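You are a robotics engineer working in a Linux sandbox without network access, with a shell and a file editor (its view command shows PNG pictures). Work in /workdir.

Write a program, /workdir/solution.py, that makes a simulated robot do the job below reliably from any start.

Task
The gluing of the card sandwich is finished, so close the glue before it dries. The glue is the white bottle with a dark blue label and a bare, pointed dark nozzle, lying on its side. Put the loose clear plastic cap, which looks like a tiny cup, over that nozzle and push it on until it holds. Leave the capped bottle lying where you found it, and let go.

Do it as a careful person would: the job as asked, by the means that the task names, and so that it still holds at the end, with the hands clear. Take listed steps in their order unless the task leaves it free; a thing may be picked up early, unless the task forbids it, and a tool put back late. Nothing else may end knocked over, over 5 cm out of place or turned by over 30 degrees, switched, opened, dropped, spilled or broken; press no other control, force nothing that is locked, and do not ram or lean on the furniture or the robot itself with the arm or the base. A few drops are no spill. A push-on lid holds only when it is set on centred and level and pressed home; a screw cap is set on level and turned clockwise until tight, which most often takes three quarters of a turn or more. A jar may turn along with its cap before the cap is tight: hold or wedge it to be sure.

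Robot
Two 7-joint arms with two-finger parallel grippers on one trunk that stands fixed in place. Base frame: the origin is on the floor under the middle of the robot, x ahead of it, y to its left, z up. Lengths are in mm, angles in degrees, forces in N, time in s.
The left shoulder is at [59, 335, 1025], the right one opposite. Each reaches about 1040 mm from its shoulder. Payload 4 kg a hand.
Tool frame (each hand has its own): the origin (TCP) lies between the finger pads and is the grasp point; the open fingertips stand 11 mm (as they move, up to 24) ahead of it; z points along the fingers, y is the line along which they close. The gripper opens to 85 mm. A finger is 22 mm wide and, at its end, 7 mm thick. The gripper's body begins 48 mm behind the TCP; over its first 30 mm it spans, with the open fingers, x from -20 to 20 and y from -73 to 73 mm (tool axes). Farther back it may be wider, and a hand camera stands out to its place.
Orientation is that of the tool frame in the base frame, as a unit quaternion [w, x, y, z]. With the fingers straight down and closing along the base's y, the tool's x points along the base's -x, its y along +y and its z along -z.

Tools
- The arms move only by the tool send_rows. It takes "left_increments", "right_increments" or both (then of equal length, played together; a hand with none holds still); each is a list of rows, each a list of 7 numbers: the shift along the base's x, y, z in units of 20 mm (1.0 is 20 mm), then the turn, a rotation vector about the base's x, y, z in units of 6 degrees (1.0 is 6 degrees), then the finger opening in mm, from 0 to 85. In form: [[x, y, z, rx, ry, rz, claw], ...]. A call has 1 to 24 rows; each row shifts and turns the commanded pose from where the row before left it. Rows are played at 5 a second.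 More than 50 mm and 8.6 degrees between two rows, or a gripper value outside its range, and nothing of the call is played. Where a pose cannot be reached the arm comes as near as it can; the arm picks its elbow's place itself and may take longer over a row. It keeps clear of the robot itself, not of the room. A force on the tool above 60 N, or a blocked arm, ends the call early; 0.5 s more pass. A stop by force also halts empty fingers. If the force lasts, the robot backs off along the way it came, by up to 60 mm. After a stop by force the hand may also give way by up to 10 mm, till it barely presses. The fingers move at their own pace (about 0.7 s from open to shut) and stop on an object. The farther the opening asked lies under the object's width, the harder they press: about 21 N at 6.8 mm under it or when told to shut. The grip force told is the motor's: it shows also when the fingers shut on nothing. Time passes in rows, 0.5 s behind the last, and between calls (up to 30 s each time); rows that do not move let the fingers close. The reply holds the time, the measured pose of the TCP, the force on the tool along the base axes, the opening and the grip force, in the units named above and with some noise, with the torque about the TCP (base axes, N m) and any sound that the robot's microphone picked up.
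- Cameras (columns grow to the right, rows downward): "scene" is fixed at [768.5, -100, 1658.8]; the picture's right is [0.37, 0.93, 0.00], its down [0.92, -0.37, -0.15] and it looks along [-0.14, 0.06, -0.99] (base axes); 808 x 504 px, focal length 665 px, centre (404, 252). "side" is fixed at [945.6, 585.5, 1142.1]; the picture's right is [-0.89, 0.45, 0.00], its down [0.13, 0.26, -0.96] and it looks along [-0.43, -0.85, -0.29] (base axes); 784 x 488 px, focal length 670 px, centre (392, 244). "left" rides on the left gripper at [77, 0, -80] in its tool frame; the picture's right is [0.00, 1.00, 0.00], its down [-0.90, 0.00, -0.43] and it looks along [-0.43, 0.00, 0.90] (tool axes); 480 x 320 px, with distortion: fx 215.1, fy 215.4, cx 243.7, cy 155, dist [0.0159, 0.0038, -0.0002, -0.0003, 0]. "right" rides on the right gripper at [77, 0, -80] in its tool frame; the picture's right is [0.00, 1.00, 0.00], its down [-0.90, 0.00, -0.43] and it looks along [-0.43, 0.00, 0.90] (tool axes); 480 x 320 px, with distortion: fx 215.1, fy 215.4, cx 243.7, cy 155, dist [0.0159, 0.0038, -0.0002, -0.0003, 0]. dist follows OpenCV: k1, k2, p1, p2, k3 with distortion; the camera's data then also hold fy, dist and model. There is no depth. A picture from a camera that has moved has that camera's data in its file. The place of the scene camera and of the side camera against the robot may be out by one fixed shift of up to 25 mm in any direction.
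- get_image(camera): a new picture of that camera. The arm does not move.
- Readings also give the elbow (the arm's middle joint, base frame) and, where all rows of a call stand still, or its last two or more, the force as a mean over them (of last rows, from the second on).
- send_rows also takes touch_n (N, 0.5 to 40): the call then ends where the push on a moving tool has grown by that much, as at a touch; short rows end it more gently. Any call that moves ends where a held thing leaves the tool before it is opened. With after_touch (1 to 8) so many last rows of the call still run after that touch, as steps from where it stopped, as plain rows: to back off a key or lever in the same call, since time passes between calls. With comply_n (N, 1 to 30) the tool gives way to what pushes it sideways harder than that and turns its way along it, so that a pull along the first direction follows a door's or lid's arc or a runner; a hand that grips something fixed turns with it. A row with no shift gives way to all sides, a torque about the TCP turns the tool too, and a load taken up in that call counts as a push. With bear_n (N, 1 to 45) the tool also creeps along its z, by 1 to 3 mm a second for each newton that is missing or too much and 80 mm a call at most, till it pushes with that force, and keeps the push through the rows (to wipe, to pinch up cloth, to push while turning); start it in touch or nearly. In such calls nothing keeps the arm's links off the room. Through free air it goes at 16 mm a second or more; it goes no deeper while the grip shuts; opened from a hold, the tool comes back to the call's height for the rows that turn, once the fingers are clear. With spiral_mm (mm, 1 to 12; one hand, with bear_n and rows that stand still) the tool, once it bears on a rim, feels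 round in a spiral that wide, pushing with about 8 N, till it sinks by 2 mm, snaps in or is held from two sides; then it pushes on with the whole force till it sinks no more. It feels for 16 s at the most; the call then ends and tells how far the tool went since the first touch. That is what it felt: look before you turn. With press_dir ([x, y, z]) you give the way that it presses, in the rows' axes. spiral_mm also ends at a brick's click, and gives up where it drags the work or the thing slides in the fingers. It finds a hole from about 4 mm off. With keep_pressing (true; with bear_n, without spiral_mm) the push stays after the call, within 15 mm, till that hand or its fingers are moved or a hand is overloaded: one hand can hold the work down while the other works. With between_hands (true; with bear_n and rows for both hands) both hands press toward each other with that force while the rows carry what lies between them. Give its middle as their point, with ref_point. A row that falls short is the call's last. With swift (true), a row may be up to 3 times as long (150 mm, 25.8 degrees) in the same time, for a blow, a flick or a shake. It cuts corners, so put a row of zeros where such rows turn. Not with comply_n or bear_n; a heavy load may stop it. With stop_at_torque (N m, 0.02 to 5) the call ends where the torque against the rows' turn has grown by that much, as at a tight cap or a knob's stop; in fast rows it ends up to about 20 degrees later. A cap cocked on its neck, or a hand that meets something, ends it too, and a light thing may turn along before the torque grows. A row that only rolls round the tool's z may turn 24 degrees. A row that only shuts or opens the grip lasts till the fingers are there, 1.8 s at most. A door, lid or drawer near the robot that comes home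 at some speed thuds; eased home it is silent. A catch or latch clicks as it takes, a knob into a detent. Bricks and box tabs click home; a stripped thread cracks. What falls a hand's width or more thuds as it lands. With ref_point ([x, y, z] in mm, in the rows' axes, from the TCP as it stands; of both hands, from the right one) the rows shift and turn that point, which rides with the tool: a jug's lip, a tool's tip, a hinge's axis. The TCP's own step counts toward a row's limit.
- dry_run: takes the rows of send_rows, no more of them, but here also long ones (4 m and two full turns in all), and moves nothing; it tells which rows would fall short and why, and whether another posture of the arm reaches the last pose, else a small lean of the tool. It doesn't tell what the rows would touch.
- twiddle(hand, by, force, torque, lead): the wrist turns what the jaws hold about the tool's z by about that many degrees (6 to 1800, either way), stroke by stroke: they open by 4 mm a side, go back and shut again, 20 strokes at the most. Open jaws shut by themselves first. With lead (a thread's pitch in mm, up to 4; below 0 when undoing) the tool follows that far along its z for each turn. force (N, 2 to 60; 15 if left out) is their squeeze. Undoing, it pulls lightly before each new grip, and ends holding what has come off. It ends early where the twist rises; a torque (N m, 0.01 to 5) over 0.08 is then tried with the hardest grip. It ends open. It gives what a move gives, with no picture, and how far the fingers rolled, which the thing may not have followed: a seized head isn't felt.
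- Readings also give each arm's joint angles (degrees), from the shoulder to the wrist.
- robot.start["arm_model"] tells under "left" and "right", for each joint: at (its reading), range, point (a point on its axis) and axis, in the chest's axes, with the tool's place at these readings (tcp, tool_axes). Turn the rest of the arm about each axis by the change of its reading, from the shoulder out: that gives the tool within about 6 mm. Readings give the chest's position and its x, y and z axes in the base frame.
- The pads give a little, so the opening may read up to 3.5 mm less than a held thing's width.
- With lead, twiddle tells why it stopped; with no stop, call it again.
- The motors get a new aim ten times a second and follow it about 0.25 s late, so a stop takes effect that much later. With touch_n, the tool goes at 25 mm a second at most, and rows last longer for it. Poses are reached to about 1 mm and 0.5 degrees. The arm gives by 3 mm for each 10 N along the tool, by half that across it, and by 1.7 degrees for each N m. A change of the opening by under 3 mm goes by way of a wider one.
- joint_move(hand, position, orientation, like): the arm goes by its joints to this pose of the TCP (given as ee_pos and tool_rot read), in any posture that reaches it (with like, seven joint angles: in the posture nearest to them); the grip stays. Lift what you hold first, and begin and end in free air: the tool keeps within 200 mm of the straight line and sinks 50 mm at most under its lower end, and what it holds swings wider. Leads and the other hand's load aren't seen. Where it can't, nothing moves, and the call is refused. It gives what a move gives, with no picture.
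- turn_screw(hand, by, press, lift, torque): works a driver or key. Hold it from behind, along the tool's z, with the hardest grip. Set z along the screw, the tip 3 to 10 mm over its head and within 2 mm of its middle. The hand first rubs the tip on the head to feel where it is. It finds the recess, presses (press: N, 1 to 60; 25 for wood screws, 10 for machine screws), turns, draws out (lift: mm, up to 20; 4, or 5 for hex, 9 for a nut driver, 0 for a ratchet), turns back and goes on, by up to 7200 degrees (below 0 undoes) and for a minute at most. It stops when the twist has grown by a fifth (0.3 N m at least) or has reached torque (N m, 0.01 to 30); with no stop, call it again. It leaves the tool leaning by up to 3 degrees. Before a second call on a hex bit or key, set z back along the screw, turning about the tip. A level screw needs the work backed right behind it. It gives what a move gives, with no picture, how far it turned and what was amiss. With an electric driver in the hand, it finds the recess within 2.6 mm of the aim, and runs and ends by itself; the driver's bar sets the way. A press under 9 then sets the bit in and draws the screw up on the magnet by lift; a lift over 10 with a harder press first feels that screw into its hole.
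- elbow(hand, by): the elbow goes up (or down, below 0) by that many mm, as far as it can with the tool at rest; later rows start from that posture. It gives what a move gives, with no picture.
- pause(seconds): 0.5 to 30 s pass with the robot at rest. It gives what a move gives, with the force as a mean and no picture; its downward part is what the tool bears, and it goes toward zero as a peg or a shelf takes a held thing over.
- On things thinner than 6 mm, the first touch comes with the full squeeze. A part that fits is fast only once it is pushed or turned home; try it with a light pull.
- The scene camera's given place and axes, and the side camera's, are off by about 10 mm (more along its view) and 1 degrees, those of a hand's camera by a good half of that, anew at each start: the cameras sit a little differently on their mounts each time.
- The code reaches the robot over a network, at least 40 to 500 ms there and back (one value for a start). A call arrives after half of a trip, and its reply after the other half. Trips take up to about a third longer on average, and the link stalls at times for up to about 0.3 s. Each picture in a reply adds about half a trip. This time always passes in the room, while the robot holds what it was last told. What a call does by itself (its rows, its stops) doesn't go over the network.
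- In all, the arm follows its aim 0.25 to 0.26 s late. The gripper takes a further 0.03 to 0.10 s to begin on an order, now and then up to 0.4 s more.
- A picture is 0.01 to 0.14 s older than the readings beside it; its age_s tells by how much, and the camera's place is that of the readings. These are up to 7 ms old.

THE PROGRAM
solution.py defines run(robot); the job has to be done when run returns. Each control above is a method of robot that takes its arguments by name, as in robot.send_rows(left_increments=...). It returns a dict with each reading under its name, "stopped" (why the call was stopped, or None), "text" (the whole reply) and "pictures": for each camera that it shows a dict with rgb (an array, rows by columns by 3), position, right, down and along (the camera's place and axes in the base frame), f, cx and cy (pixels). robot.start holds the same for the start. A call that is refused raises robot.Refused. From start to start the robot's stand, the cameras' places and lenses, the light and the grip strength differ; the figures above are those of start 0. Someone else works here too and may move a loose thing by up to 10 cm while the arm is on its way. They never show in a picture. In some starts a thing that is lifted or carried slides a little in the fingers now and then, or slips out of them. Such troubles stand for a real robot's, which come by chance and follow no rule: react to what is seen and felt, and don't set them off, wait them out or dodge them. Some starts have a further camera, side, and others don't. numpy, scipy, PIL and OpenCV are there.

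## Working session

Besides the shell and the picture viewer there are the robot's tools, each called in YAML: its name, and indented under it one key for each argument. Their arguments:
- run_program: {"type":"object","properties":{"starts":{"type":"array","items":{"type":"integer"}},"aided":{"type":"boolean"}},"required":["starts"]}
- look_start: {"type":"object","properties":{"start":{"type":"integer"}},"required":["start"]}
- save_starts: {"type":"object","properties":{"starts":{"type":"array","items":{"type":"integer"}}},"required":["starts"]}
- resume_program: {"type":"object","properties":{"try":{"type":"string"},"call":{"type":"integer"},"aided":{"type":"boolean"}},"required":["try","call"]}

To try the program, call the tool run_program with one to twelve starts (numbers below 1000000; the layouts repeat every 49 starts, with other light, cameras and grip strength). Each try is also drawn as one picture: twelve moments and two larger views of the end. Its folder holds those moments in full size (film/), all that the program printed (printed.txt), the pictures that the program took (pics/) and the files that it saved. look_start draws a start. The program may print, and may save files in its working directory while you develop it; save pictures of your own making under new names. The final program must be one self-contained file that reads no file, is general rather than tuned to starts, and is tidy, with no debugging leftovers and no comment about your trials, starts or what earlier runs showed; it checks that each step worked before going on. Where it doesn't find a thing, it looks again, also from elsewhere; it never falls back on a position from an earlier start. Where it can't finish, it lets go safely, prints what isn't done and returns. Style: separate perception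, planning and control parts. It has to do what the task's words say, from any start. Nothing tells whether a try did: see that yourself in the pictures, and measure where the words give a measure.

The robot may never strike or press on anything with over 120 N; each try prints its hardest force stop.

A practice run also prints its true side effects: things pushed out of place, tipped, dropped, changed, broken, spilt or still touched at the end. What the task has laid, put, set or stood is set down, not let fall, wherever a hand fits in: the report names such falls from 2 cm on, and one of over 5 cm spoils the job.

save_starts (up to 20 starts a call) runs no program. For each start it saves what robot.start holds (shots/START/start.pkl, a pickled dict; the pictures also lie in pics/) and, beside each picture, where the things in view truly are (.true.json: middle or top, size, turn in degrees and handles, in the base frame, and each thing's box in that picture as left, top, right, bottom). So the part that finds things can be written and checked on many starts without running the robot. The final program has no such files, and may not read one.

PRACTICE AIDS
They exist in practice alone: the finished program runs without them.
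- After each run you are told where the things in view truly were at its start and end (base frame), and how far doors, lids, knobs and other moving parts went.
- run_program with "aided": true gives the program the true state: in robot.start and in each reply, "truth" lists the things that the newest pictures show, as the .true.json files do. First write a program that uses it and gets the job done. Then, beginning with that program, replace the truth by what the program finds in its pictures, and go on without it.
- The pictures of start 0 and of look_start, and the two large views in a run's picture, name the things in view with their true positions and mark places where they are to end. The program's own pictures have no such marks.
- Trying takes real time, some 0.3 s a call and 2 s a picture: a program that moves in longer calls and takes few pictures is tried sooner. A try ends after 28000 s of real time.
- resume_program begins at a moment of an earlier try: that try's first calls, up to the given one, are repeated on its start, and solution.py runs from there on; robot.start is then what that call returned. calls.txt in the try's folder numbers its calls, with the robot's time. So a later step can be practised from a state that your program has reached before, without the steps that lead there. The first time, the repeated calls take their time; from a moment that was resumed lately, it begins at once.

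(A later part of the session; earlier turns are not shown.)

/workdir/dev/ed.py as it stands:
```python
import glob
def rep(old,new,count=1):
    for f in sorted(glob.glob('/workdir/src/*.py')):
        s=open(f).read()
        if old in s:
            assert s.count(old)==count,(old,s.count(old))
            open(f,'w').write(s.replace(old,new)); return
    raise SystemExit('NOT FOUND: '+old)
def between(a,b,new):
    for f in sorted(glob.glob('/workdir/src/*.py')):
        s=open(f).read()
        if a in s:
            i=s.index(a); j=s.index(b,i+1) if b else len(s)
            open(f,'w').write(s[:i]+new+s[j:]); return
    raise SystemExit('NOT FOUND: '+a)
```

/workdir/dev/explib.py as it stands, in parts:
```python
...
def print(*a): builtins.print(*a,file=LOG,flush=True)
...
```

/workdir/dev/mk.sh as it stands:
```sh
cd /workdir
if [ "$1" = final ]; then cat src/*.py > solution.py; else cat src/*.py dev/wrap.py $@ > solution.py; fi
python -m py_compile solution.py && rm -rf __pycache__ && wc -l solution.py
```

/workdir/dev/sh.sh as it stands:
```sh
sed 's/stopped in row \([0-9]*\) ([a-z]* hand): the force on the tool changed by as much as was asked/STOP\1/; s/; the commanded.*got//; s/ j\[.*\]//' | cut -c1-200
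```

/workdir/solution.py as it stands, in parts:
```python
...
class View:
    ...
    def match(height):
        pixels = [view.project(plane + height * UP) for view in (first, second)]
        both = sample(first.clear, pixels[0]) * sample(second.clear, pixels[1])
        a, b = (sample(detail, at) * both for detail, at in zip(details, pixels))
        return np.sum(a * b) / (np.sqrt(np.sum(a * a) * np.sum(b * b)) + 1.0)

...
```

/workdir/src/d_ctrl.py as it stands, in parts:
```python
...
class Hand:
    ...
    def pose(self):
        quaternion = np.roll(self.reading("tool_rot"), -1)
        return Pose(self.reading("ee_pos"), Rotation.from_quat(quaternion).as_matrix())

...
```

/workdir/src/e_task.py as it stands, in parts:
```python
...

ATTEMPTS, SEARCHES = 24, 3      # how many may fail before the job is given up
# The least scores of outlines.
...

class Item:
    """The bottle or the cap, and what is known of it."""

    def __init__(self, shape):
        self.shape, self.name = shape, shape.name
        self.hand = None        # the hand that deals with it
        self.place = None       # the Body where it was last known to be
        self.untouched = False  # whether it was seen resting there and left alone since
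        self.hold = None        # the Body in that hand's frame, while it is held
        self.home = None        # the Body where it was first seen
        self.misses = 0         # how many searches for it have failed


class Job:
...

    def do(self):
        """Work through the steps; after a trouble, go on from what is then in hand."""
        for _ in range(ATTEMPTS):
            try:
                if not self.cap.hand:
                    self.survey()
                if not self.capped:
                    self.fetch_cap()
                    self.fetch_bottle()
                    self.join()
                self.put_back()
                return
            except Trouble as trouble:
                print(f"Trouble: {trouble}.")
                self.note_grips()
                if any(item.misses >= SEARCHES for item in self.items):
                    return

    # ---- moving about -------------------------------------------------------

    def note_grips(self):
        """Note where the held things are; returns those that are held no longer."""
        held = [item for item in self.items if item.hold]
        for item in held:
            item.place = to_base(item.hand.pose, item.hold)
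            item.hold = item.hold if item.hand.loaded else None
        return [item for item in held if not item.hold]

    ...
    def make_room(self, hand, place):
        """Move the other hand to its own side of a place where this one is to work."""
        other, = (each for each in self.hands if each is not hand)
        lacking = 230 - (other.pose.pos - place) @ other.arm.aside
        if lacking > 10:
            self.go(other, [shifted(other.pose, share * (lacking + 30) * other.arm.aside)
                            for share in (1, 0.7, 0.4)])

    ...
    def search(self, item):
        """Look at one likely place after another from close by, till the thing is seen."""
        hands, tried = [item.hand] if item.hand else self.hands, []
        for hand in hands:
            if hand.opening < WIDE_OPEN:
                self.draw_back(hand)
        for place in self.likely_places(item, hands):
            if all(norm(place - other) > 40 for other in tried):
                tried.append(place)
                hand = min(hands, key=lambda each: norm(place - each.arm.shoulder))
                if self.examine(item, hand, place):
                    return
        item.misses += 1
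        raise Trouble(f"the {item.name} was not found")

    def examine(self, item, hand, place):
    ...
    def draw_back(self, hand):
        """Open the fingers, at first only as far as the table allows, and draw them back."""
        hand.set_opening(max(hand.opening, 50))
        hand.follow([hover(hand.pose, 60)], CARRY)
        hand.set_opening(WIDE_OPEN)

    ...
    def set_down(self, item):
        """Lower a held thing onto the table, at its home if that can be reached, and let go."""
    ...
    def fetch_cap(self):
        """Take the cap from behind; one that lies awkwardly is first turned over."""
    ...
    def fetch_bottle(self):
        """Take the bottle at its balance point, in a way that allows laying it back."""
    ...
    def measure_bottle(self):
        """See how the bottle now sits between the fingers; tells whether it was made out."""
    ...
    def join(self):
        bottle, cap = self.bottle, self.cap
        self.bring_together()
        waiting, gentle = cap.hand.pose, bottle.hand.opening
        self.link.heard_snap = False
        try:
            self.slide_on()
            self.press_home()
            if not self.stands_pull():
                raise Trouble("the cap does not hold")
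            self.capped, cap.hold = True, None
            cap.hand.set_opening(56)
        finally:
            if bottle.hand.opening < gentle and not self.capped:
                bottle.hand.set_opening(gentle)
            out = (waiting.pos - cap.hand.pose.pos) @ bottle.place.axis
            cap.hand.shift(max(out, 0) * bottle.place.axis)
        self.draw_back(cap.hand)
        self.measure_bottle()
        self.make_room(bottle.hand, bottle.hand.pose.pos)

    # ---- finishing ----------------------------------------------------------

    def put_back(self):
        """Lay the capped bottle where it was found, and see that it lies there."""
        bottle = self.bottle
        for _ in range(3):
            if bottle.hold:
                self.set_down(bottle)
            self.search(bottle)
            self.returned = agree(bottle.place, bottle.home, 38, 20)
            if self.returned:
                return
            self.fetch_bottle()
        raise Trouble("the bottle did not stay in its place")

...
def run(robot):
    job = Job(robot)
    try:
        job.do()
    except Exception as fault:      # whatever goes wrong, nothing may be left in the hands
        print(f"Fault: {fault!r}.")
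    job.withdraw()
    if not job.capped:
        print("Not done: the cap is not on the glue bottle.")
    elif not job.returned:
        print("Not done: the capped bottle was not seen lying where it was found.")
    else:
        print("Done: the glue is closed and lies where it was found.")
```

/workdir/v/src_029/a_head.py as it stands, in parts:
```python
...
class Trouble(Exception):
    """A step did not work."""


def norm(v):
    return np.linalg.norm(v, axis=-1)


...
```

```bash
cd /workdir && grep "!!\|find_held\|track_held\|find_collar\|slide_on.*2.5\|depth" runs/035_start1045/log.txt | grep -v " dry " | sh dev/sh.sh | cut -c1-170 | head -60; grep -B6 -A6 "fell short$" runs/035_start11/log.txt | sh dev/sh.sh | cut -c1-170
```

```text
!! DROP left bring_together>inspect_cap
!! bring_together>inspect_cap the left hand was stopped: dropped
!! inspect_cap>check_grips the cap is not between the fingers
!! DROP left bring_together>inspect_cap
!! bring_together>inspect_cap the left hand was stopped: dropped
  78 find_held_cap 0.2s (716.7 92.5 802.3) h-82 p-37 0.76 slid(17.9 -0.9 -1.0) 6.2 T(715.0 93.0 803.0) y-11.0 t52 #78
!! bring_together>inspect_cap the cap sat badly between the fingers
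  104 find_held_cap 0.1s (712.8 105.2 811.5) h-78 p-31 0.68 slid(2.3 -0.1 0.3) 0.9 T(712.0 105.0 812.0) y-2.0 t59 #104
  113 find_held_bottle 0.7s (749.0 -86.9 801.1) h99 p5 0.64 slid(-0.9 -0.1 -2.6) 3.1 T(749.0 -86.0 801.0) y7.0 t85 #113
  116 track_held_cap 0.0s 0.79 slid(0.0 0.0 0.0) 0.0
  116 find_collar 0.1s (750.9 -84.8 800.0) h99 p5 0.78 moved(1.7 -0.6 1.5) T(749.0 -86.0 800.0) y7.0 t85 #116 C(730.0 29.0 812.0) y9.0 t85 #116
  118 track_held_cap 0.0s 0.73 slid(0.0 0.0 0.0) 0.0
  118 find_collar 0.1s (750.6 -84.9 800.1) h99 p5 0.75 moved(-0.1 0.2 -0.3) T(749.0 -86.0 800.0) y7.0 t85 #118 C(736.0 -7.0 809.0) y9.0 t85 #118
119 t179 join>slide_on L n22 (733.0 -5.4 812.2) F(-0.1 0.5 -0.7) ask32.0 w40.3 g19.3 og5.6 2.5 STOP11  
  depth 2.6
  depth 2.6
  121 track_held_cap 0.0s 0.76 slid(0.0 0.0 0.0) 0.0
  121 find_collar 0.1s (751.1 -86.9 800.0) h99 p5 0.74 moved(-0.6 0.0 0.2) T(750.0 -88.0 800.0) y7.0 t85 #121 C(737.0 -7.0 807.0) y9.0 t85 #121
122 t183 join>slide_on L n22 (732.3 -6.4 812.3) F(0.2 -0.1 0.3) ask32.0 w40.2 g18.7 og5.9 2.5 STOP11  
  depth 1.4
  depth 1.4
  124 track_held_cap 0.0s 0.80 slid(0.0 0.0 0.0) 0.0
  124 find_collar 0.1s (751.2 -88.6 800.4) h99 p5 0.74 moved(-0.2 1.1 -0.2) T(750.0 -89.0 800.0) y7.0 t85 #124 C(739.0 -10.0 806.0) y8.0 t85 #124
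125 t188 join>slide_on L n21 (733.1 -8.8 814.0) F(0.7 0.6 -0.7) ask32.0 w40.2 g18.2 og5.9 2.5 STOP10  
  depth 1.6
  depth 1.6
  127 track_held_cap 0.0s 0.76 slid(0.0 0.0 0.0) 0.0
  127 find_collar 0.1s (751.9 -90.1 799.3) h99 p5 0.77 moved(0.2 -0.4 0.5) T(751.0 -91.0 800.0) y7.0 t85 #127 C(738.0 -12.0 807.0) y8.0 t85 #127
128 t192 join>slide_on L n21 (733.9 -10.4 811.0) F(-1.3 0.9 0.2) ask32.0 w40.2 g19.1 og6.2 2.5 STOP9  
  depth 2.1
  depth 2.1
  130 track_held_cap 0.0s 0.80 slid(0.0 0.0 0.0) 0.0
  130 find_collar 0.1s (752.4 -91.9 798.4) h99 p5 0.77 moved(-0.2 -0.1 0.2) T(751.0 -93.0 799.0) y7.0 t86 #130 C(739.0 -13.0 805.0) y7.0 t85 #130
131 t197 join>slide_on L n21 (734.3 -12.0 811.3) F(0.2 0.6 -0.5) ask32.0 w40.2 g19.0 og5.6 2.5 STOP10  
  depth 1.7
  depth 1.7
  133 track_held_cap 0.0s 0.77 slid(0.0 0.0 0.0) 0.0
  133 find_collar 0.1s (752.5 -93.5 797.3) h99 p5 0.75 moved(0.0 -0.5 -0.1) T(751.0 -94.0 798.0) y7.0 t86 #133 C(740.0 -15.0 805.0) y7.0 t85 #133
134 t201 join>slide_on L n21 (733.8 -13.8 810.2) F(-0.6 -0.2 0.0) ask32.0 w40.2 g19.0 og6.1 2.5 STOP9  
  depth 2.3
  depth 2.3
  136 track_held_cap 0.0s 0.79 slid(0.0 0.0 0.0) 0.0
  136 find_collar 0.1s (752.6 -95.1 797.2) h99 p5 0.75 moved(-0.3 -0.2 -0.0) T(751.0 -96.0 798.0) y7.0 t86 #136 C(740.0 -15.0 804.0) y7.0 t85 #136
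137 t206 join>slide_on L n22 (734.5 -15.2 811.4) F(-0.3 1.0 -0.6) ask32.0 w40.2 g19.1 og5.3 2.5 STOP10  
  depth 1.1
  depth 1.1
  139 track_held_cap 0.0s 0.77 slid(0.0 0.0 0.0) 0.0
  139 find_collar 0.1s (752.9 -96.6 796.4) h99 p5 0.76 moved(0.7 -0.4 0.3) T(752.0 -97.0 798.0) y7.0 t86 #139 C(740.0 -19.0 804.0) y7.0 t85 #139
140 t210 join>slide_on L n21 (735.1 -16.0 807.6) F(-0.8 1.1 -0.8) ask32.0 w40.2 g18.6 og6.0 2.5 STOP10  
  depth 1.0
  depth 1.0
!! join>slide_on the cap's rim kept catching on the collar
!! bring_together>inspect_cap the left hand was stopped: stopped in row 8 (left hand): the held thing left the tool; the commanded pose is now the measured one
!! inspect_cap>check_grips the cap is not between the fingers
!! bring_together>inspect_cap the left hand was stopped: stopped in row 20 (left hand): the held thing left the tool; the commanded pose is now the measured one
!! inspect_cap>check_grips the cap is not between the fingers
  229 find_held_cap 0.2s (713.6 103.4 811.4) h-79 p-30 0.58 slid(0.9 -0.3 0.3) 1.8 T(713.0 103.0 812.0) y-93.0 t61 #229
  232 find_held_cap 0.2s (713.1 107.7 809.4) h-49 p-25 0.56 slid(2.4 -0.4 -0.3) 2.1 T(711.0 108.0 811.0) y-77.0 t66 #232
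  235 find_held_cap 0.1s (712.9 106.6 809.6) h-104 p-24 0.75 slid(2.0 -0.5 -0.2) 2.8 T(712.0 107.0 811.0) y-85.0 t66 #235
  238 find_held_bottle 0.6s (746.2 -87.6 802.8) h100 p7 0.63 slid(-1.1 0.9 1.5) 1.7 T(746.0 -87.0 802.0) y6.0 t84 #238
87 t174 join L n21 (702.5 5.2 819.3) F(0.4 0.2 -0.2) ask56.0 w56.6 g0.1 og25.4    
88 t176 join>draw_back L n6 (702.1 3.5 879.6) F(0.2 0.3 -0.1) ask56.0 w56.6 g0.0 og25.5    
89 t177 join>draw_back L n3 (702.3 3.7 879.5) F(0.3 0.2 0.3) ask85.0 w85.0 g0.1 og25.9    
  90 find_held_bottle 0.6s (803.9 -92.3 801.0) h139 p7 0.67 slid(0.3 -1.2 0.1) 0.2 T(805.0 -91.0 801.0) y-127.0 t83 #90
92 t181 join>make_room L n7 (703.6 150.3 879.0) F(0.2 0.2 -0.6) ask85.0 w85.0 g0.1 og26.0    
94 t183 put_back>set_down R n19 (805.9 -116.8 810.1) F(-0.1 0.4 -1.6) ask30.7 w38.9 g26.0 og0.1    SHORT
!! put_back>set_down the right hand fell short
96 t188 put_back>set_down R n22 (790.6 -145.1 807.4) F(-0.7 -0.2 -0.7) ask30.7 w38.9 g25.2 og0.0    
97 t191 put_back>set_down R n21 (791.2 -145.8 794.9) F(0.1 0.3 -0.4) ask30.7 w38.9 g25.7 og0.0 2 STOP11  
98 t192 put_back>set_down R n2 (791.1 -145.8 795.1) F(-0.4 0.1 -1.7) ask30.7 w38.9 g25.7 og0.0    
99 t193 set_down>draw_back R n3 (791.4 -146.0 795.7) F(0.6 0.0 0.3) ask50.0 w50.8 g0.1 og0.1    
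100 t195 set_down>draw_back R n6 (771.3 -151.9 856.4) F(0.0 0.2 -0.2) ask50.0 w50.8 g0.1 og0.1    
101 t197 set_down>draw_back R n3 (771.4 -152.0 856.2) F(-0.4 0.0 0.1) ask85.0 w85.1 g0.1 og0.1    
```

```bash
cd /workdir && cat > dev/aims.py <<'EOF'
import glob,re,collections
C=collections.Counter()
for f in sorted(glob.glob('runs/0[23]*/log.txt')):
    if f[5:8] in('033',): continue
    seq='';out=[]
    for l in open(f):
        m=re.match(r'\d+ t\d+ join>slide_on .*\] 2.5 (?:stopped in row (\d+))?',l)
        if m: seq+= 'S' if (m[1] is None or int(m[1])>=15) else 'r'
        if 'find_held_cap' in l and seq: out.append(seq); seq=''
    if seq: out.append(seq)
    for s in out:
        C[s[:s.index('S')+1] if 'S' in s else s]+=1
    if any(len(s)>3 for s in out): print(f[5:-8],out)
print(sorted(C.items(),key=lambda x:len(x[0])))
EOF
python dev/aims.py; grep -h "^AIMS" runs/02*_*/solution.py | sort | uniq -c
```

```text
022_start18 ['rrrrrrrr', 'rrrrS']
023_start35 ['rrrS']
027_start24 ['rrrS']
034_start136 ['SSSrrSrr', 'SSrSSrrS', 'SSrrrSSS', 'S', 'rSrSrrrS', 'SSS']
035_start1045 ['rrrrrrrr', 'S']
[('S', 41), ('rS', 10), ('rr', 1), ('rrS', 1), ('rrrS', 2), ('rrrrS', 1), ('rrrrrrrr', 2)]
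     54 AIMS = ((0, 0.2), (0, 0.2), (0.6, 0.5), (-0.6, 0.5), (0, -0.5), (0, 0.2), (0.9, -0.3), (-0.9, -0.3))
```

```bash
cd /workdir && cat > /tmp/e4.py <<'EOF'
from ed import *
between('AIMS = (','''

class Item''','''AIMS = ((0, 0.2), (0, 0.2), (0.6, 0.5), (-0.6, 0.5), (0, -0.5), (0.9, -0.3), (-0.9, -0.3),
        (0, 1.3), (0, -1.4), (1.5, 0.3), (-1.5, 0.3))
''')
rep('''    """A step did not work."""
''','''    """A step did not work."""


class NotFound(Trouble):
    """A thing was looked for everywhere in vain."""
''')
rep('''        self.misses = 0         # how many searches for it have failed
''','')
rep('''        item.misses += 1
        raise Trouble(f"the {item.name} was not found")
''','''        raise NotFound(f"the {item.name} was not found")
''')
rep("# how many may fail before the job is given up","# how many may fail before a step is given up")
between('''    def do(self):''','''    # ---- moving about''','''    def do(self):
        if self.persist(self.survey):
            self.persist(self.close_bottle)
            self.persist(self.put_back)

    def persist(self, step):
        """Try a step, each time from what is then in hand; tells whether it came to work."""
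        searches = 0
        for _ in range(ATTEMPTS):
            try:
                step()
                return True
            except Trouble as trouble:
                print(f"Trouble: {trouble}.")
                self.note_grips()
                searches += isinstance(trouble, NotFound)
                if searches == SEARCHES:
                    break
        return False

''')
rep('''    # ---- finishing ---''','''    def close_bottle(self):
        if not self.capped:
            self.fetch_cap()
            self.fetch_bottle()
            self.join()
        self.draw_back(self.cap.hand)
        if self.bottle.hold:
            self.measure_bottle()

    # ---- finishing ---''')
rep('''        self.draw_back(cap.hand)
        self.measure_bottle()
        self.make_room(bottle.hand, bottle.hand.pose.pos)
''','')
rep('''        """Lay the capped bottle where it was found, and see that it lies there."""
        bottle = self.bottle
        for _ in range(3):
            if bottle.hold:
                self.set_down(bottle)
''','''        """Lay the bottle where it was found, and see that it lies there."""
        bottle = self.bottle
        for _ in range(3):
            if bottle.hold:
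                self.make_room(bottle.hand, bottle.hand.pose.pos)
                self.set_down(bottle)
''')
rep('''    if not job.capped:
        print("Not done: the cap is not on the glue bottle.")
    elif not job.returned:
        print("Not done: the capped bottle was not seen lying where it was found.")
    else:
''','''    if not job.capped:
        print("Not done: the cap is not on the glue bottle.")
    if not job.returned:
        print("Not done: the bottle was not seen lying where it was found.")
    if job.capped and job.returned:
''')
EOF
PYTHONPATH=dev python /tmp/e4.py && sed -n '/    def join/,/def withdraw/p' src/e_task.py
```

```text
    def join(self):
        bottle, cap = self.bottle, self.cap
        self.bring_together()
        waiting, gentle = cap.hand.pose, bottle.hand.opening
        self.link.heard_snap = False
        try:
            self.slide_on()
            self.press_home()
            if not self.stands_pull():
                raise Trouble("the cap does not hold")
            self.capped, cap.hold = True, None
            cap.hand.set_opening(56)
        finally:
            if bottle.hand.opening < gentle and not self.capped:
                bottle.hand.set_opening(gentle)
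            out = (waiting.pos - cap.hand.pose.pos) @ bottle.place.axis
            cap.hand.shift(max(out, 0) * bottle.place.axis)

    def close_bottle(self):
        if not self.capped:
            self.fetch_cap()
            self.fetch_bottle()
            self.join()
        self.draw_back(self.cap.hand)
        if self.bottle.hold:
            self.measure_bottle()

    # ---- finishing ----------------------------------------------------------

    def put_back(self):
        """Lay the bottle where it was found, and see that it lies there."""
        bottle = self.bottle
        for _ in range(3):
            if bottle.hold:
                self.make_room(bottle.hand, bottle.hand.pose.pos)
                self.set_down(bottle)
            self.search(bottle)
            self.returned = agree(bottle.place, bottle.home, 38, 20)
            if self.returned:
                return
            self.fetch_bottle()
        raise Trouble("the bottle did not stay in its place")

    def withdraw(self):
```

```bash
cd /workdir && cat dev/x_lose.py && cat > dev/moved.py <<'EOF'
import glob,re
for f in sorted(glob.glob('runs/*/log.txt')):
    seen={'bottle':[], 'cap':[]}
    for l in open(f):
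        if 'plan_meetings' in l or l.startswith('!!'): break
        m=re.search(r'find_resting \S+ (bottle|cap) .* T\((\S+) (\S+)',l)
        if m:
            p=(float(m[2]),float(m[3]))
            if not seen[m[1]] or abs(p[0]-seen[m[1]][-1][0])+abs(p[1]-seen[m[1]][-1][1])>8: seen[m[1]].append(p)
    if any(len(v)>1 for v in seen.values()): print(f[5:-8],{k:v for k,v in seen.items() if len(v)>1})
EOF
python dev/moved.py; sh dev/mk.sh dev/x_lose.py; awk 'length>100' src/*.py
```

```text
# ---- development: the cap is dropped and never seen again ----
_gone = [False]
_insp = Job.hold_out_bottle
def _lose(self, pose):
    _insp(self, pose); self.cap.hand.set_opening(46); _gone[0] = True; self.check_grips()
Job.hold_out_bottle = _lose
_np = Job.note_place
Job.note_place = lambda self, item, s, least: False if _gone[0] and item is self.cap else _np(self, item, s, least)
SEARCHES = 1
009_start0 {'bottle': [(791.0, -213.0), (827.0, -293.0)]}
011_start3 {'bottle': [(841.0, -163.0), (793.0, -247.0)]}
013_start5 {'bottle': [(791.0, -163.0), (825.0, -120.0)]}
014_start16 {'bottle': [(741.0, -163.0), (804.0, -135.0)]}
015_start7 {'bottle': [(741.0, -213.0), (816.0, -173.0)]}
017_start10 {'bottle': [(741.0, -163.0), (824.0, -211.0)]}
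018_start1 {'bottle': [(741.0, -213.0), (660.0, -266.0)]}
018_start2 {'bottle': [(791.0, -113.0), (774.0, -171.0), (768.0, -193.0)]}
018_start9 {'bottle': [(841.0, -163.0), (912.0, -120.0)]}
019_start1 {'bottle': [(653.0, -268.0), (659.0, -264.0)]}
020_start10 {'bottle': [(824.0, -211.0), (835.0, -218.0)]}
021_start10 {'bottle': [(824.0, -211.0), (741.0, -164.0)]}
022_start18 {'bottle': [(791.0, -213.0), (855.0, -201.0)]}
022_start19 {'bottle': [(741.0, -213.0), (776.0, -173.0)]}
022_start21 {'bottle': [(841.0, -163.0), (874.0, -119.0)]}
022_start22 {'bottle': [(741.0, -163.0), (800.0, -216.0)]}
023_start27 {'bottle': [(841.0, -163.0), (878.0, -100.0)]}
023_start28 {'bottle': [(741.0, -163.0), (718.0, -257.0)]}
024_start0 {'bottle': [(791.0, -213.0), (824.0, -152.0)]}
024_start12 {'bottle': [(791.0, -213.0), (850.0, -190.0), (865.0, -185.0)]}
024_start2 {'bottle': [(791.0, -113.0), (861.0, -158.0), (871.0, -175.0)]}
026_start3 {'bottle': [(841.0, -163.0), (764.0, -199.0)]}
026_start4 {'bottle': [(741.0, -163.0), (733.0, -80.0)]}
027_start24 {'bottle': [(791.0, -213.0), (848.0, -142.0), (856.0, -129.0)]}
027_start25 {'bottle': [(741.0, -213.0), (807.0, -136.0)]}
033_start1146 {'bottle': [(741.0, -213.0), (734.0, -132.0)]}
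034_start1146 {'bottle': [(741.0, -213.0), (761.0, -165.0)]}
034_start33 {'bottle': [(841.0, -163.0), (879.0, -90.0)]}
035_start1045 {'bottle': [(741.0, -163.0), (786.0, -81.0)]}
035_start11 {'bottle': [(791.0, -163.0), (851.0, -111.0)]}
035_start8 {'bottle': [(791.0, -113.0), (843.0, -147.0)]}
035_start9 {'bottle': [(841.0, -163.0), (843.0, -217.0)]}
1603 solution.py
```

run_program:
  starts: [11]
  aided: true

```text
start 11: the program ran to its end; ended at 360 s after 192 calls; force stops 0; side effects: glue bottle/cap tipped; picture: runs/036_start11/film.png
truly, at the start (base frame, mm): glue bottle middle [791.0, -163.0, 779.0], turned 155.0 degrees; clear glue cap middle [820.0, 150.0, 779.0], turned -90.0 degrees
truly, at the end (base frame, mm): glue bottle middle [792.0, -163.0, 780.0], turned 156.0 degrees; clear glue cap middle [732.0, -49.0, 780.0], turned -115.0 degrees; grey craft mat middle [1100.0, 0.0, 761.0], turned -90.0 degrees
truly, parts that move: inner tile bottom flap turns from 180 (shut) to 0 (open) degrees: 12.1 at the start, 12.1 to 12.1 on the way, 12.1 at the end; inner tile right flap turns from 180 (shut) to 0 (open) degrees: 28.1 at the start, 28.1 to 28.1 on the way, 28.1 at the end; outer tile bottom flap turns from 180 (shut) to 0 (open) degrees: 10.1 at the start, 10.1 to 10.1 on the way, 10.1 at the end; inner tile left flap turns from 180 (shut) to 0 (open) degrees: 16.1 at the start, 16.1 to 16.1 on the way, 16.1 at the end; outer tile right flap turns from 180 (shut) to 0 (open) degrees: 14.1 at the start, 14.1 to 14.1 on the way, 14.1 at the end; outer tile left flap turns from 180 (shut) to 0 (open) degrees: 9.1 at the start, 9.1 to 9.1 on the way, 9.1 at the end; inner tile top flap turns from 180 (shut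) to 0 (open) degrees: 34.1 at the start, 34.1 to 34.1 on the way, 34.1 at the end; outer tile top flap turns from 180 (shut) to 0 (open) degrees: 30.1 at the start, 30.1 to 30.1 on the way, 30.1 at the end
Trouble: the cap is not between the fingers.
Trouble: the cap was not found.
Not done: the cap is not on the glue bottle.
```

```bash
cd /workdir && sh dev/mk.sh final && cp solution.py v/solution_037.py && cp -r src v/src_037 && grep -n -i "truth\|open(\|pickle\|debug\|trial" solution.py; python -m pyflakes solution.py 2>&1 | head
```

```text
1521 solution.py
python3.13: No module named pyflakes
```

run_program:
  starts: [36,37,38,39,40,41,42,43,44,45,46,47]

```text
start 36: the program ran to its end; ended at 180 s after 87 calls; force stops 0; side effects: none; picture: runs/037_start36/film.png
truly, at the start (base frame, mm): glue bottle middle [791.0, -113.0, 779.0], turned 155.0 degrees; clear glue cap middle [820.0, 200.0, 779.0], turned -90.0 degrees
truly, at the end (base frame, mm): glue bottle middle [796.0, -113.0, 780.0], turned 155.0 degrees; clear glue cap middle [774.0, -161.0, 781.0], turned 155.0 degrees
truly, parts that move: inner tile bottom flap turns from 180 (shut) to 0 (open) degrees: 12.1 at the start, 12.1 to 12.1 on the way, 12.1 at the end; inner tile right flap turns from 180 (shut) to 0 (open) degrees: 28.1 at the start, 28.1 to 28.1 on the way, 28.1 at the end; outer tile bottom flap turns from 180 (shut) to 0 (open) degrees: 10.1 at the start, 10.1 to 10.1 on the way, 10.1 at the end; inner tile left flap turns from 180 (shut) to 0 (open) degrees: 16.1 at the start, 16.1 to 16.1 on the way, 16.1 at the end; outer tile right flap turns from 180 (shut) to 0 (open) degrees: 14.1 at the start, 14.1 to 14.1 on the way, 14.1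 at the end; inner tile top flap turns from 180 (shut) to 0 (open) degrees: 34.1 at the start, 34.1 to 34.1 on the way, 34.1 at the end
Done: the glue is closed and lies where it was found.

start 37: the program ran to its end; ended at 685 s after 1175 calls; force stops 2, the hardest at 68 N; side effects: glue bottle/cap tipped; picture: runs/037_start37/film.png
truly, at the start (base frame, mm): glue bottle middle [841.0, -163.0, 779.0], turned 155.0 degrees; clear glue cap middle [870.0, 150.0, 779.0], turned -90.0 degrees
truly, at the end (base frame, mm): glue bottle middle [850.0, -166.0, 780.0], turned -25.0 degrees; clear glue cap middle [794.0, -397.0, 780.0], turned 142.0 degrees
truly, parts that move: inner tile bottom flap turns from 180 (shut) to 0 (open) degrees: 12.1 at the start, 12.1 to 12.1 on the way, 12.1 at the end; inner tile right flap turns from 180 (shut) to 0 (open) degrees: 28.1 at the start, 28.1 to 28.1 on the way, 28.1 at the end; outer tile bottom flap turns from 180 (shut) to 0 (open) degrees: 10.1 at the start, 10.1 to 10.1 on the way, 10.1 at the end; inner tile left flap turns from 180 (shut) to 0 (open) degrees: 16.1 at the start, 16.1 to 16.1 on the way, 16.1 at the end; outer tile right flap turns from 180 (shut) to 0 (open) degrees: 14.1 at the start, 14.1 to 14.1 on the way, 14.1 at the end; outer tile left flap turns from 180 (shut) to 0 (open) degrees: 9.1 at the start, 9.1 to 9.1 on the way, 9.1 at the end; inner tile top flap turns from 180 (shut) to 0 (open) degrees: 34.1 at the start, 34.1 to 34.1 on the way, 34.1 at the end; outer tile top flap turns from 180 (shut) to 0 (open) degrees: 30.1 at the start, 30.1 to 30.1 on the way, 30.1 at the end
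Trouble: the bottle is not between the fingers.
Trouble: the bottle is not between the fingers.
Trouble: the cap is not between the fingers.
Trouble: the right hand fell short.
Trouble: the cap cannot be reached.
Trouble: the cap cannot be reached.
Trouble: the cap cannot be reached.
Trouble: the cap cannot be reached.
Trouble: the cap cannot be reached.
Trouble: the cap cannot be reached.
Trouble: the cap cannot be reached.
Trouble: the cap cannot be reached.
Trouble: the cap cannot be reached.
Trouble: the cap cannot be reached.
Trouble: the cap cannot be reached.
Trouble: the cap cannot be reached.
Trouble: the cap cannot be reached.
Trouble: the cap cannot be reached.
Trouble: the cap cannot be reached.
Trouble: the cap cannot be reached.
Trouble: the cap cannot be reached.
Trouble: the cap cannot be reached.
Trouble: the cap cannot be reached.
Trouble: the cap cannot be reached.
Trouble: the left hand was stopped: stopped in row 13 (right hand): the arm was blocked (hand on the other arm); the commanded pose is now the measured one.
Trouble: the left hand was stopped: stopped in row 6 (left hand): the force on the tool passed its limit at 60 N (the readings are from after the stop) (hand on the other arm); the commanded pose is now the measured one.
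Trouble: the left hand was stopped: stopped in row 5 (right hand): the arm was blocked (hand on the other arm); the commanded pose is now the measured one.
Trouble: the right hand was stopped: stopped in row 7 (right hand): the force on the tool passed its limit at 68 N (the readings are from after the stop) (hand on the other arm); the commanded pose is now the measured one.
Not done: the cap is not on the glue bottle.

start 38: the program ran to its end; ended at 191 s after 95 calls; force stops 0; side effects: none; picture: runs/037_start38/film.png
truly, at the start (base frame, mm): glue bottle middle [741.0, -163.0, 779.0], turned 155.0 degrees
truly, at the end (base frame, mm): glue bottle middle [747.0, -165.0, 780.0], turned 155.0 degrees; clear glue cap middle [725.0, -213.0, 781.0], turned 155.0 degrees
truly, parts that move: inner tile bottom flap turns from 180 (shut) to 0 (open) degrees: 12.1 at the start, 12.1 to 12.1 on the way, 12.1 at the end; inner tile right flap turns from 180 (shut) to 0 (open) degrees: 28.1 at the start, 28.1 to 28.1 on the way, 28.1 at the end; outer tile bottom flap turns from 180 (shut) to 0 (open) degrees: 10.1 at the start, 10.1 to 10.1 on the way, 10.1 at the end; inner tile left flap turns from 180 (shut) to 0 (open) degrees: 16.1 at the start, 16.1 to 16.1 on the way, 16.1 at the end; outer tile right flap turns from 180 (shut) to 0 (open) degrees: 14.1 at the start, 14.1 to 14.1 on the way, 14.1 at the end; outer tile left flap turns from 180 (shut) to 0 (open) degrees: 9.1 at the start, 9.1 to 9.1 on the way, 9.1 at the end; inner tile top flap turns from 180 (shut) to 0 (open) degrees: 34.1 at the start, 34.1 to 34.1 on the way, 34.1 at the end
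Done: the glue is closed and lies where it was found.

start 39: the program ran to its end; ended at 202 s after 104 calls; force stops 0; side effects: none; picture: runs/037_start39/film.png
truly, at the start (base frame, mm): glue bottle middle [791.0, -163.0, 779.0], turned 155.0 degrees; clear glue cap middle [820.0, 150.0, 779.0], turned -90.0 degrees
truly, at the end (base frame, mm): glue bottle middle [789.0, -162.0, 780.0], turned 157.0 degrees; clear glue cap middle [769.0, -211.0, 781.0], turned 157.0 degrees
truly, parts that move: inner tile bottom flap turns from 180 (shut) to 0 (open) degrees: 12.1 at the start, 12.1 to 12.1 on the way, 12.1 at the end; inner tile right flap turns from 180 (shut) to 0 (open) degrees: 28.1 at the start, 28.1 to 28.1 on the way, 28.1 at the end; outer tile bottom flap turns from 180 (shut) to 0 (open) degrees: 10.1 at the start, 10.1 to 10.1 on the way, 10.1 at the end; inner tile left flap turns from 180 (shut) to 0 (open) degrees: 16.1 at the start, 16.1 to 16.1 on the way, 16.1 at the end; outer tile right flap turns from 180 (shut) to 0 (open) degrees: 14.1 at the start, 14.1 to 14.1 on the way, 14.1 at the end; outer tile left flap turns from 180 (shut) to 0 (open) degrees: 9.1 at the start, 9.1 to 9.1 on the way, 9.1 at the end; inner tile top flap turns from 180 (shut) to 0 (open) degrees: 34.1 at the start, 34.1 to 34.1 on the way, 34.1 at the end
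Done: the glue is closed and lies where it was found.

start 40: the program ran to its end; ended at 168 s after 93 calls; force stops 0; side effects: none; picture: runs/037_start40/film.png
truly, at the start (base frame, mm): glue bottle middle [741.0, -163.0, 779.0], turned 155.0 degrees; clear glue cap middle [770.0, 150.0, 779.0], turned -90.0 degrees
truly, at the end (base frame, mm): glue bottle middle [745.0, -165.0, 780.0], turned 156.0 degrees; clear glue cap middle [724.0, -213.0, 781.0], turned 156.0 degrees
truly, parts that move: inner tile bottom flap turns from 180 (shut) to 0 (open) degrees: 12.1 at the start, 12.1 to 12.1 on the way, 12.1 at the end; inner tile right flap turns from 180 (shut) to 0 (open) degrees: 28.1 at the start, 28.1 to 28.1 on the way, 28.1 at the end; outer tile bottom flap turns from 180 (shut) to 0 (open) degrees: 10.1 at the start, 10.1 to 10.1 on the way, 10.1 at the end; inner tile left flap turns from 180 (shut) to 0 (open) degrees: 16.1 at the start, 16.1 to 16.1 on the way, 16.1 at the end; outer tile right flap turns from 180 (shut) to 0 (open) degrees: 14.1 at the start, 14.1 to 14.1 on the way, 14.1 at the end; outer tile left flap turns from 180 (shut) to 0 (open) degrees: 9.1 at the start, 9.1 to 9.1 on the way, 9.1 at the end; inner tile top flap turns from 180 (shut) to 0 (open) degrees: 34.1 at the start, 34.1 to 34.1 on the way, 34.1 at the end
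Done: the glue is closed and lies where it was found.

start 41: the program ran to its end; ended at 194 s after 112 calls; force stops 0; side effects: none; picture: runs/037_start41/film.png
truly, at the start (base frame, mm): glue bottle middle [791.0, -163.0, 779.0], turned 155.0 degrees; clear glue cap middle [820.0, 150.0, 779.0], turned -90.0 degrees
truly, at the end (base frame, mm): glue bottle middle [794.0, -161.0, 780.0], turned 155.0 degrees; clear glue cap middle [771.0, -209.0, 781.0], turned 155.0 degrees
truly, parts that move: inner tile bottom flap turns from 180 (shut) to 0 (open) degrees: 12.1 at the start, 12.1 to 12.1 on the way, 12.1 at the end; inner tile right flap turns from 180 (shut) to 0 (open) degrees: 28.1 at the start, 28.1 to 28.1 on the way, 28.1 at the end; outer tile bottom flap turns from 180 (shut) to 0 (open) degrees: 10.1 at the start, 10.1 to 10.1 on the way, 10.1 at the end; inner tile left flap turns from 180 (shut) to 0 (open) degrees: 16.1 at the start, 16.1 to 16.1 on the way, 16.1 at the end; outer tile right flap turns from 180 (shut) to 0 (open) degrees: 14.1 at the start, 14.1 to 14.1 on the way, 14.1 at the end; outer tile left flap turns from 180 (shut) to 0 (open) degrees: 9.1 at the start, 9.1 to 9.1 on the way, 9.1 at the end; inner tile top flap turns from 180 (shut) to 0 (open) degrees: 34.1 at the start, 34.1 to 34.1 on the way, 34.1 at the end
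Trouble: the bottle is not between the fingers.
Done: the glue is closed and lies where it was found.

start 42: the program ran to its end; ended at 353 s after 237 calls; force stops 0; side effects: none; picture: runs/037_start42/film.png
truly, at the start (base frame, mm): glue bottle middle [741.0, -163.0, 779.0], turned 155.0 degrees; clear glue cap middle [770.0, 150.0, 779.0], turned -90.0 degrees
truly, at the end (base frame, mm): glue bottle middle [740.0, -161.0, 780.0], turned 157.0 degrees; clear glue cap middle [719.0, -210.0, 781.0], turned -24.0 degrees; inner tile bottom flap middle [1002.0, 58.0, 763.0], turned to 12.1 degrees (shut 180.0, open 0.0); inner tile left flap middle [1039.0, 92.0, 763.0], turned to 16.1 degrees (shut 180.0, open 0.0); outer tile bottom flap middle [1045.0, 184.0, 763.0], turned to 10.1 degrees (shut 180.0, open 0.0); bread tile middle [1038.0, 58.0, 762.0], turned -91.0 degrees; inner tile right flap middle [1038.0, 24.0, 765.0], turned to 28.1 degrees (shut 180.0, open 0.0)
truly, parts that move: inner tile bottom flap turns from 180 (shut) to 0 (open) degrees: 12.1 at the start, 12.1 to 12.1 on the way, 12.1 at the end; inner tile right flap turns from 180 (shut) to 0 (open) degrees: 28.1 at the start, 28.1 to 28.1 on the way, 28.1 at the end; outer tile bottom flap turns from 180 (shut) to 0 (open) degrees: 10.1 at the start, 10.1 to 10.1 on the way, 10.1 at the end; inner tile left flap turns from 180 (shut) to 0 (open) degrees: 16.1 at the start, 16.1 to 16.1 on the way, 16.1 at the end; outer tile right flap turns from 180 (shut) to 0 (open) degrees: 14.1 at the start, 14.1 to 14.1 on the way, 14.1 at the end; outer tile left flap turns from 180 (shut) to 0 (open) degrees: 9.1 at the start, 9.1 to 9.1 on the way,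 9.1 at the end; inner tile top flap turns from 180 (shut) to 0 (open) degrees: 34.1 at the start, 34.1 to 34.1 on the way, 34.1 at the end
Trouble: the bottle sat badly between the fingers.
Trouble: the cap is not between the fingers.
Trouble: the bottle sat badly between the fingers.
Done: the glue is closed and lies where it was found.

start 43: the program ran to its end; ended at 165 s after 95 calls; force stops 0; side effects: none; picture: runs/037_start43/film.png
truly, at the start (base frame, mm): glue bottle middle [791.0, -163.0, 779.0], turned 155.0 degrees; clear glue cap middle [820.0, 150.0, 779.0], turned -90.0 degrees
truly, at the end (base frame, mm): glue bottle middle [794.0, -165.0, 780.0], turned 154.0 degrees; clear glue cap middle [771.0, -213.0, 781.0], turned 154.0 degrees
truly, parts that move: inner tile bottom flap turns from 180 (shut) to 0 (open) degrees: 12.1 at the start, 12.1 to 12.1 on the way, 12.1 at the end; inner tile right flap turns from 180 (shut) to 0 (open) degrees: 28.1 at the start, 28.1 to 28.1 on the way, 28.1 at the end; outer tile bottom flap turns from 180 (shut) to 0 (open) degrees: 10.1 at the start, 10.1 to 10.1 on the way, 10.1 at the end; inner tile left flap turns from 180 (shut) to 0 (open) degrees: 16.1 at the start, 16.1 to 16.1 on the way, 16.1 at the end; outer tile right flap turns from 180 (shut) to 0 (open) degrees: 14.1 at the start, 14.1 to 14.1 on the way, 14.1 at the end; outer tile left flap turns from 180 (shut) to 0 (open) degrees: 9.1 at the start, 9.1 to 9.1 on the way, 9.1 at the end; inner tile top flap turns from 180 (shut) to 0 (open) degrees: 34.1 at the start, 34.1 to 34.1 on the way, 34.1 at the end
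Done: the glue is closed and lies where it was found.

start 44: the program ran to its end; ended at 183 s after 93 calls; force stops 0; side effects: none; picture: runs/037_start44/film.png
truly, at the start (base frame, mm): glue bottle middle [741.0, -163.0, 779.0], turned 155.0 degrees; clear glue cap middle [770.0, 150.0, 779.0], turned -90.0 degrees
truly, at the end (base frame, mm): glue bottle middle [743.0, -166.0, 780.0], turned 159.0 degrees; clear glue cap middle [724.0, -215.0, 781.0], turned 159.0 degrees
truly, parts that move: inner tile bottom flap turns from 180 (shut) to 0 (open) degrees: 12.1 at the start, 12.1 to 12.1 on the way, 12.1 at the end; inner tile right flap turns from 180 (shut) to 0 (open) degrees: 28.1 at the start, 28.1 to 28.1 on the way, 28.1 at the end; outer tile bottom flap turns from 180 (shut) to 0 (open) degrees: 10.1 at the start, 10.1 to 10.1 on the way, 10.1 at the end; inner tile left flap turns from 180 (shut) to 0 (open) degrees: 16.1 at the start, 16.1 to 16.1 on the way, 16.1 at the end; outer tile right flap turns from 180 (shut) to 0 (open) degrees: 14.1 at the start, 14.1 to 14.1 on the way, 14.1 at the end; outer tile left flap turns from 180 (shut) to 0 (open) degrees: 9.1 at the start, 9.1 to 9.1 on the way, 9.1 at the end; inner tile top flap turns from 180 (shut) to 0 (open) degrees: 34.1 at the start, 34.1 to 34.1 on the way, 34.1 at the end; outer tile top flap turns from 180 (shut) to 0 (open) degrees: 30.1 at the start, 30.1 to 30.1 on the way, 30.1 at the end
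Done: the glue is closed and lies where it was found.

start 45: the program ran to its end; ended at 203 s after 98 calls; force stops 0; side effects: none; picture: runs/037_start45/film.png
truly, at the start (base frame, mm): glue bottle middle [791.0, -163.0, 779.0], turned 155.0 degrees; clear glue cap middle [820.0, 150.0, 779.0], turned -90.0 degrees
truly, at the end (base frame, mm): glue bottle middle [791.0, -164.0, 780.0], turned 159.0 degrees; clear glue cap middle [772.0, -213.0, 781.0], turned 159.0 degrees
truly, parts that move: inner tile bottom flap turns from 180 (shut) to 0 (open) degrees: 12.1 at the start, 12.1 to 12.1 on the way, 12.1 at the end; inner tile right flap turns from 180 (shut) to 0 (open) degrees: 28.1 at the start, 28.1 to 28.1 on the way, 28.1 at the end; outer tile bottom flap turns from 180 (shut) to 0 (open) degrees: 10.1 at the start, 10.1 to 10.1 on the way, 10.1 at the end; inner tile left flap turns from 180 (shut) to 0 (open) degrees: 16.1 at the start, 16.1 to 16.1 on the way, 16.1 at the end; outer tile right flap turns from 180 (shut) to 0 (open) degrees: 14.1 at the start, 14.1 to 14.1 on the way, 14.1 at the end; outer tile left flap turns from 180 (shut) to 0 (open) degrees: 9.1 at the start, 9.1 to 9.1 on the way, 9.1 at the end; inner tile top flap turns from 180 (shut) to 0 (open) degrees: 34.1 at the start, 34.1 to 34.1 on the way, 34.1 at the end
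Done: the glue is closed and lies where it was found.

start 46: the program ran to its end; ended at 224 s after 130 calls; force stops 0; side effects: none; picture: runs/037_start46/film.png
truly, at the start (base frame, mm): glue bottle middle [791.0, -163.0, 779.0], turned 155.0 degrees; clear glue cap middle [820.0, 150.0, 779.0], turned -90.0 degrees
truly, at the end (base frame, mm): glue bottle middle [790.0, -162.0, 780.0], turned 156.0 degrees; clear glue cap middle [768.0, -210.0, 781.0], turned 156.0 degrees
truly, parts that move: inner tile bottom flap turns from 180 (shut) to 0 (open) degrees: 12.1 at the start, 12.1 to 12.1 on the way, 12.1 at the end; inner tile right flap turns from 180 (shut) to 0 (open) degrees: 28.1 at the start, 28.1 to 28.1 on the way, 28.1 at the end; outer tile bottom flap turns from 180 (shut) to 0 (open) degrees: 10.1 at the start, 10.1 to 10.1 on the way, 10.1 at the end; inner tile left flap turns from 180 (shut) to 0 (open) degrees: 16.1 at the start, 16.1 to 16.1 on the way, 16.1 at the end; outer tile right flap turns from 180 (shut) to 0 (open) degrees: 14.1 at the start, 14.1 to 14.1 on the way, 14.1 at the end; outer tile left flap turns from 180 (shut) to 0 (open) degrees: 9.1 at the start, 9.1 to 9.1 on the way, 9.1 at the end; inner tile top flap turns from 180 (shut) to 0 (open) degrees: 34.1 at the start, 34.1 to 34.1 on the way, 34.1 at the end
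Trouble: the bottle is not between the fingers.
Done: the glue is closed and lies where it was found.

start 47: the program ran to its end; ended at 193 s after 116 calls; force stops 0; side effects: none; picture: runs/037_start47/film.png
truly, at the start (base frame, mm): glue bottle middle [791.0, -163.0, 779.0], turned 155.0 degrees; clear glue cap middle [820.0, 150.0, 779.0], turned -90.0 degrees
truly, at the end (base frame, mm): glue bottle middle [793.0, -165.0, 780.0], turned 155.0 degrees; clear glue cap middle [770.0, -213.0, 781.0], turned 155.0 degrees
truly, parts that move: inner tile bottom flap turns from 180 (shut) to 0 (open) degrees: 12.1 at the start, 12.1 to 12.1 on the way, 12.1 at the end; inner tile right flap turns from 180 (shut) to 0 (open) degrees: 28.1 at the start, 28.1 to 28.1 on the way, 28.1 at the end; outer tile bottom flap turns from 180 (shut) to 0 (open) degrees: 10.1 at the start, 10.1 to 10.1 on the way, 10.1 at the end; inner tile left flap turns from 180 (shut) to 0 (open) degrees: 16.1 at the start, 16.1 to 16.1 on the way, 16.1 at the end; outer tile right flap turns from 180 (shut) to 0 (open) degrees: 14.1 at the start, 14.1 to 14.1 on the way, 14.1 at the end; outer tile left flap turns from 180 (shut) to 0 (open) degrees: 9.1 at the start, 9.1 to 9.1 on the way, 9.1 at the end; inner tile top flap turns from 180 (shut) to 0 (open) degrees: 34.1 at the start, 34.1 to 34.1 on the way, 34.1 at the end; outer tile top flap turns from 180 (shut) to 0 (open) degrees: 30.1 at the start, 30.1 to 30.1 on the way, 30.1 at the end
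Done: the glue is closed and lies where it was found.
```

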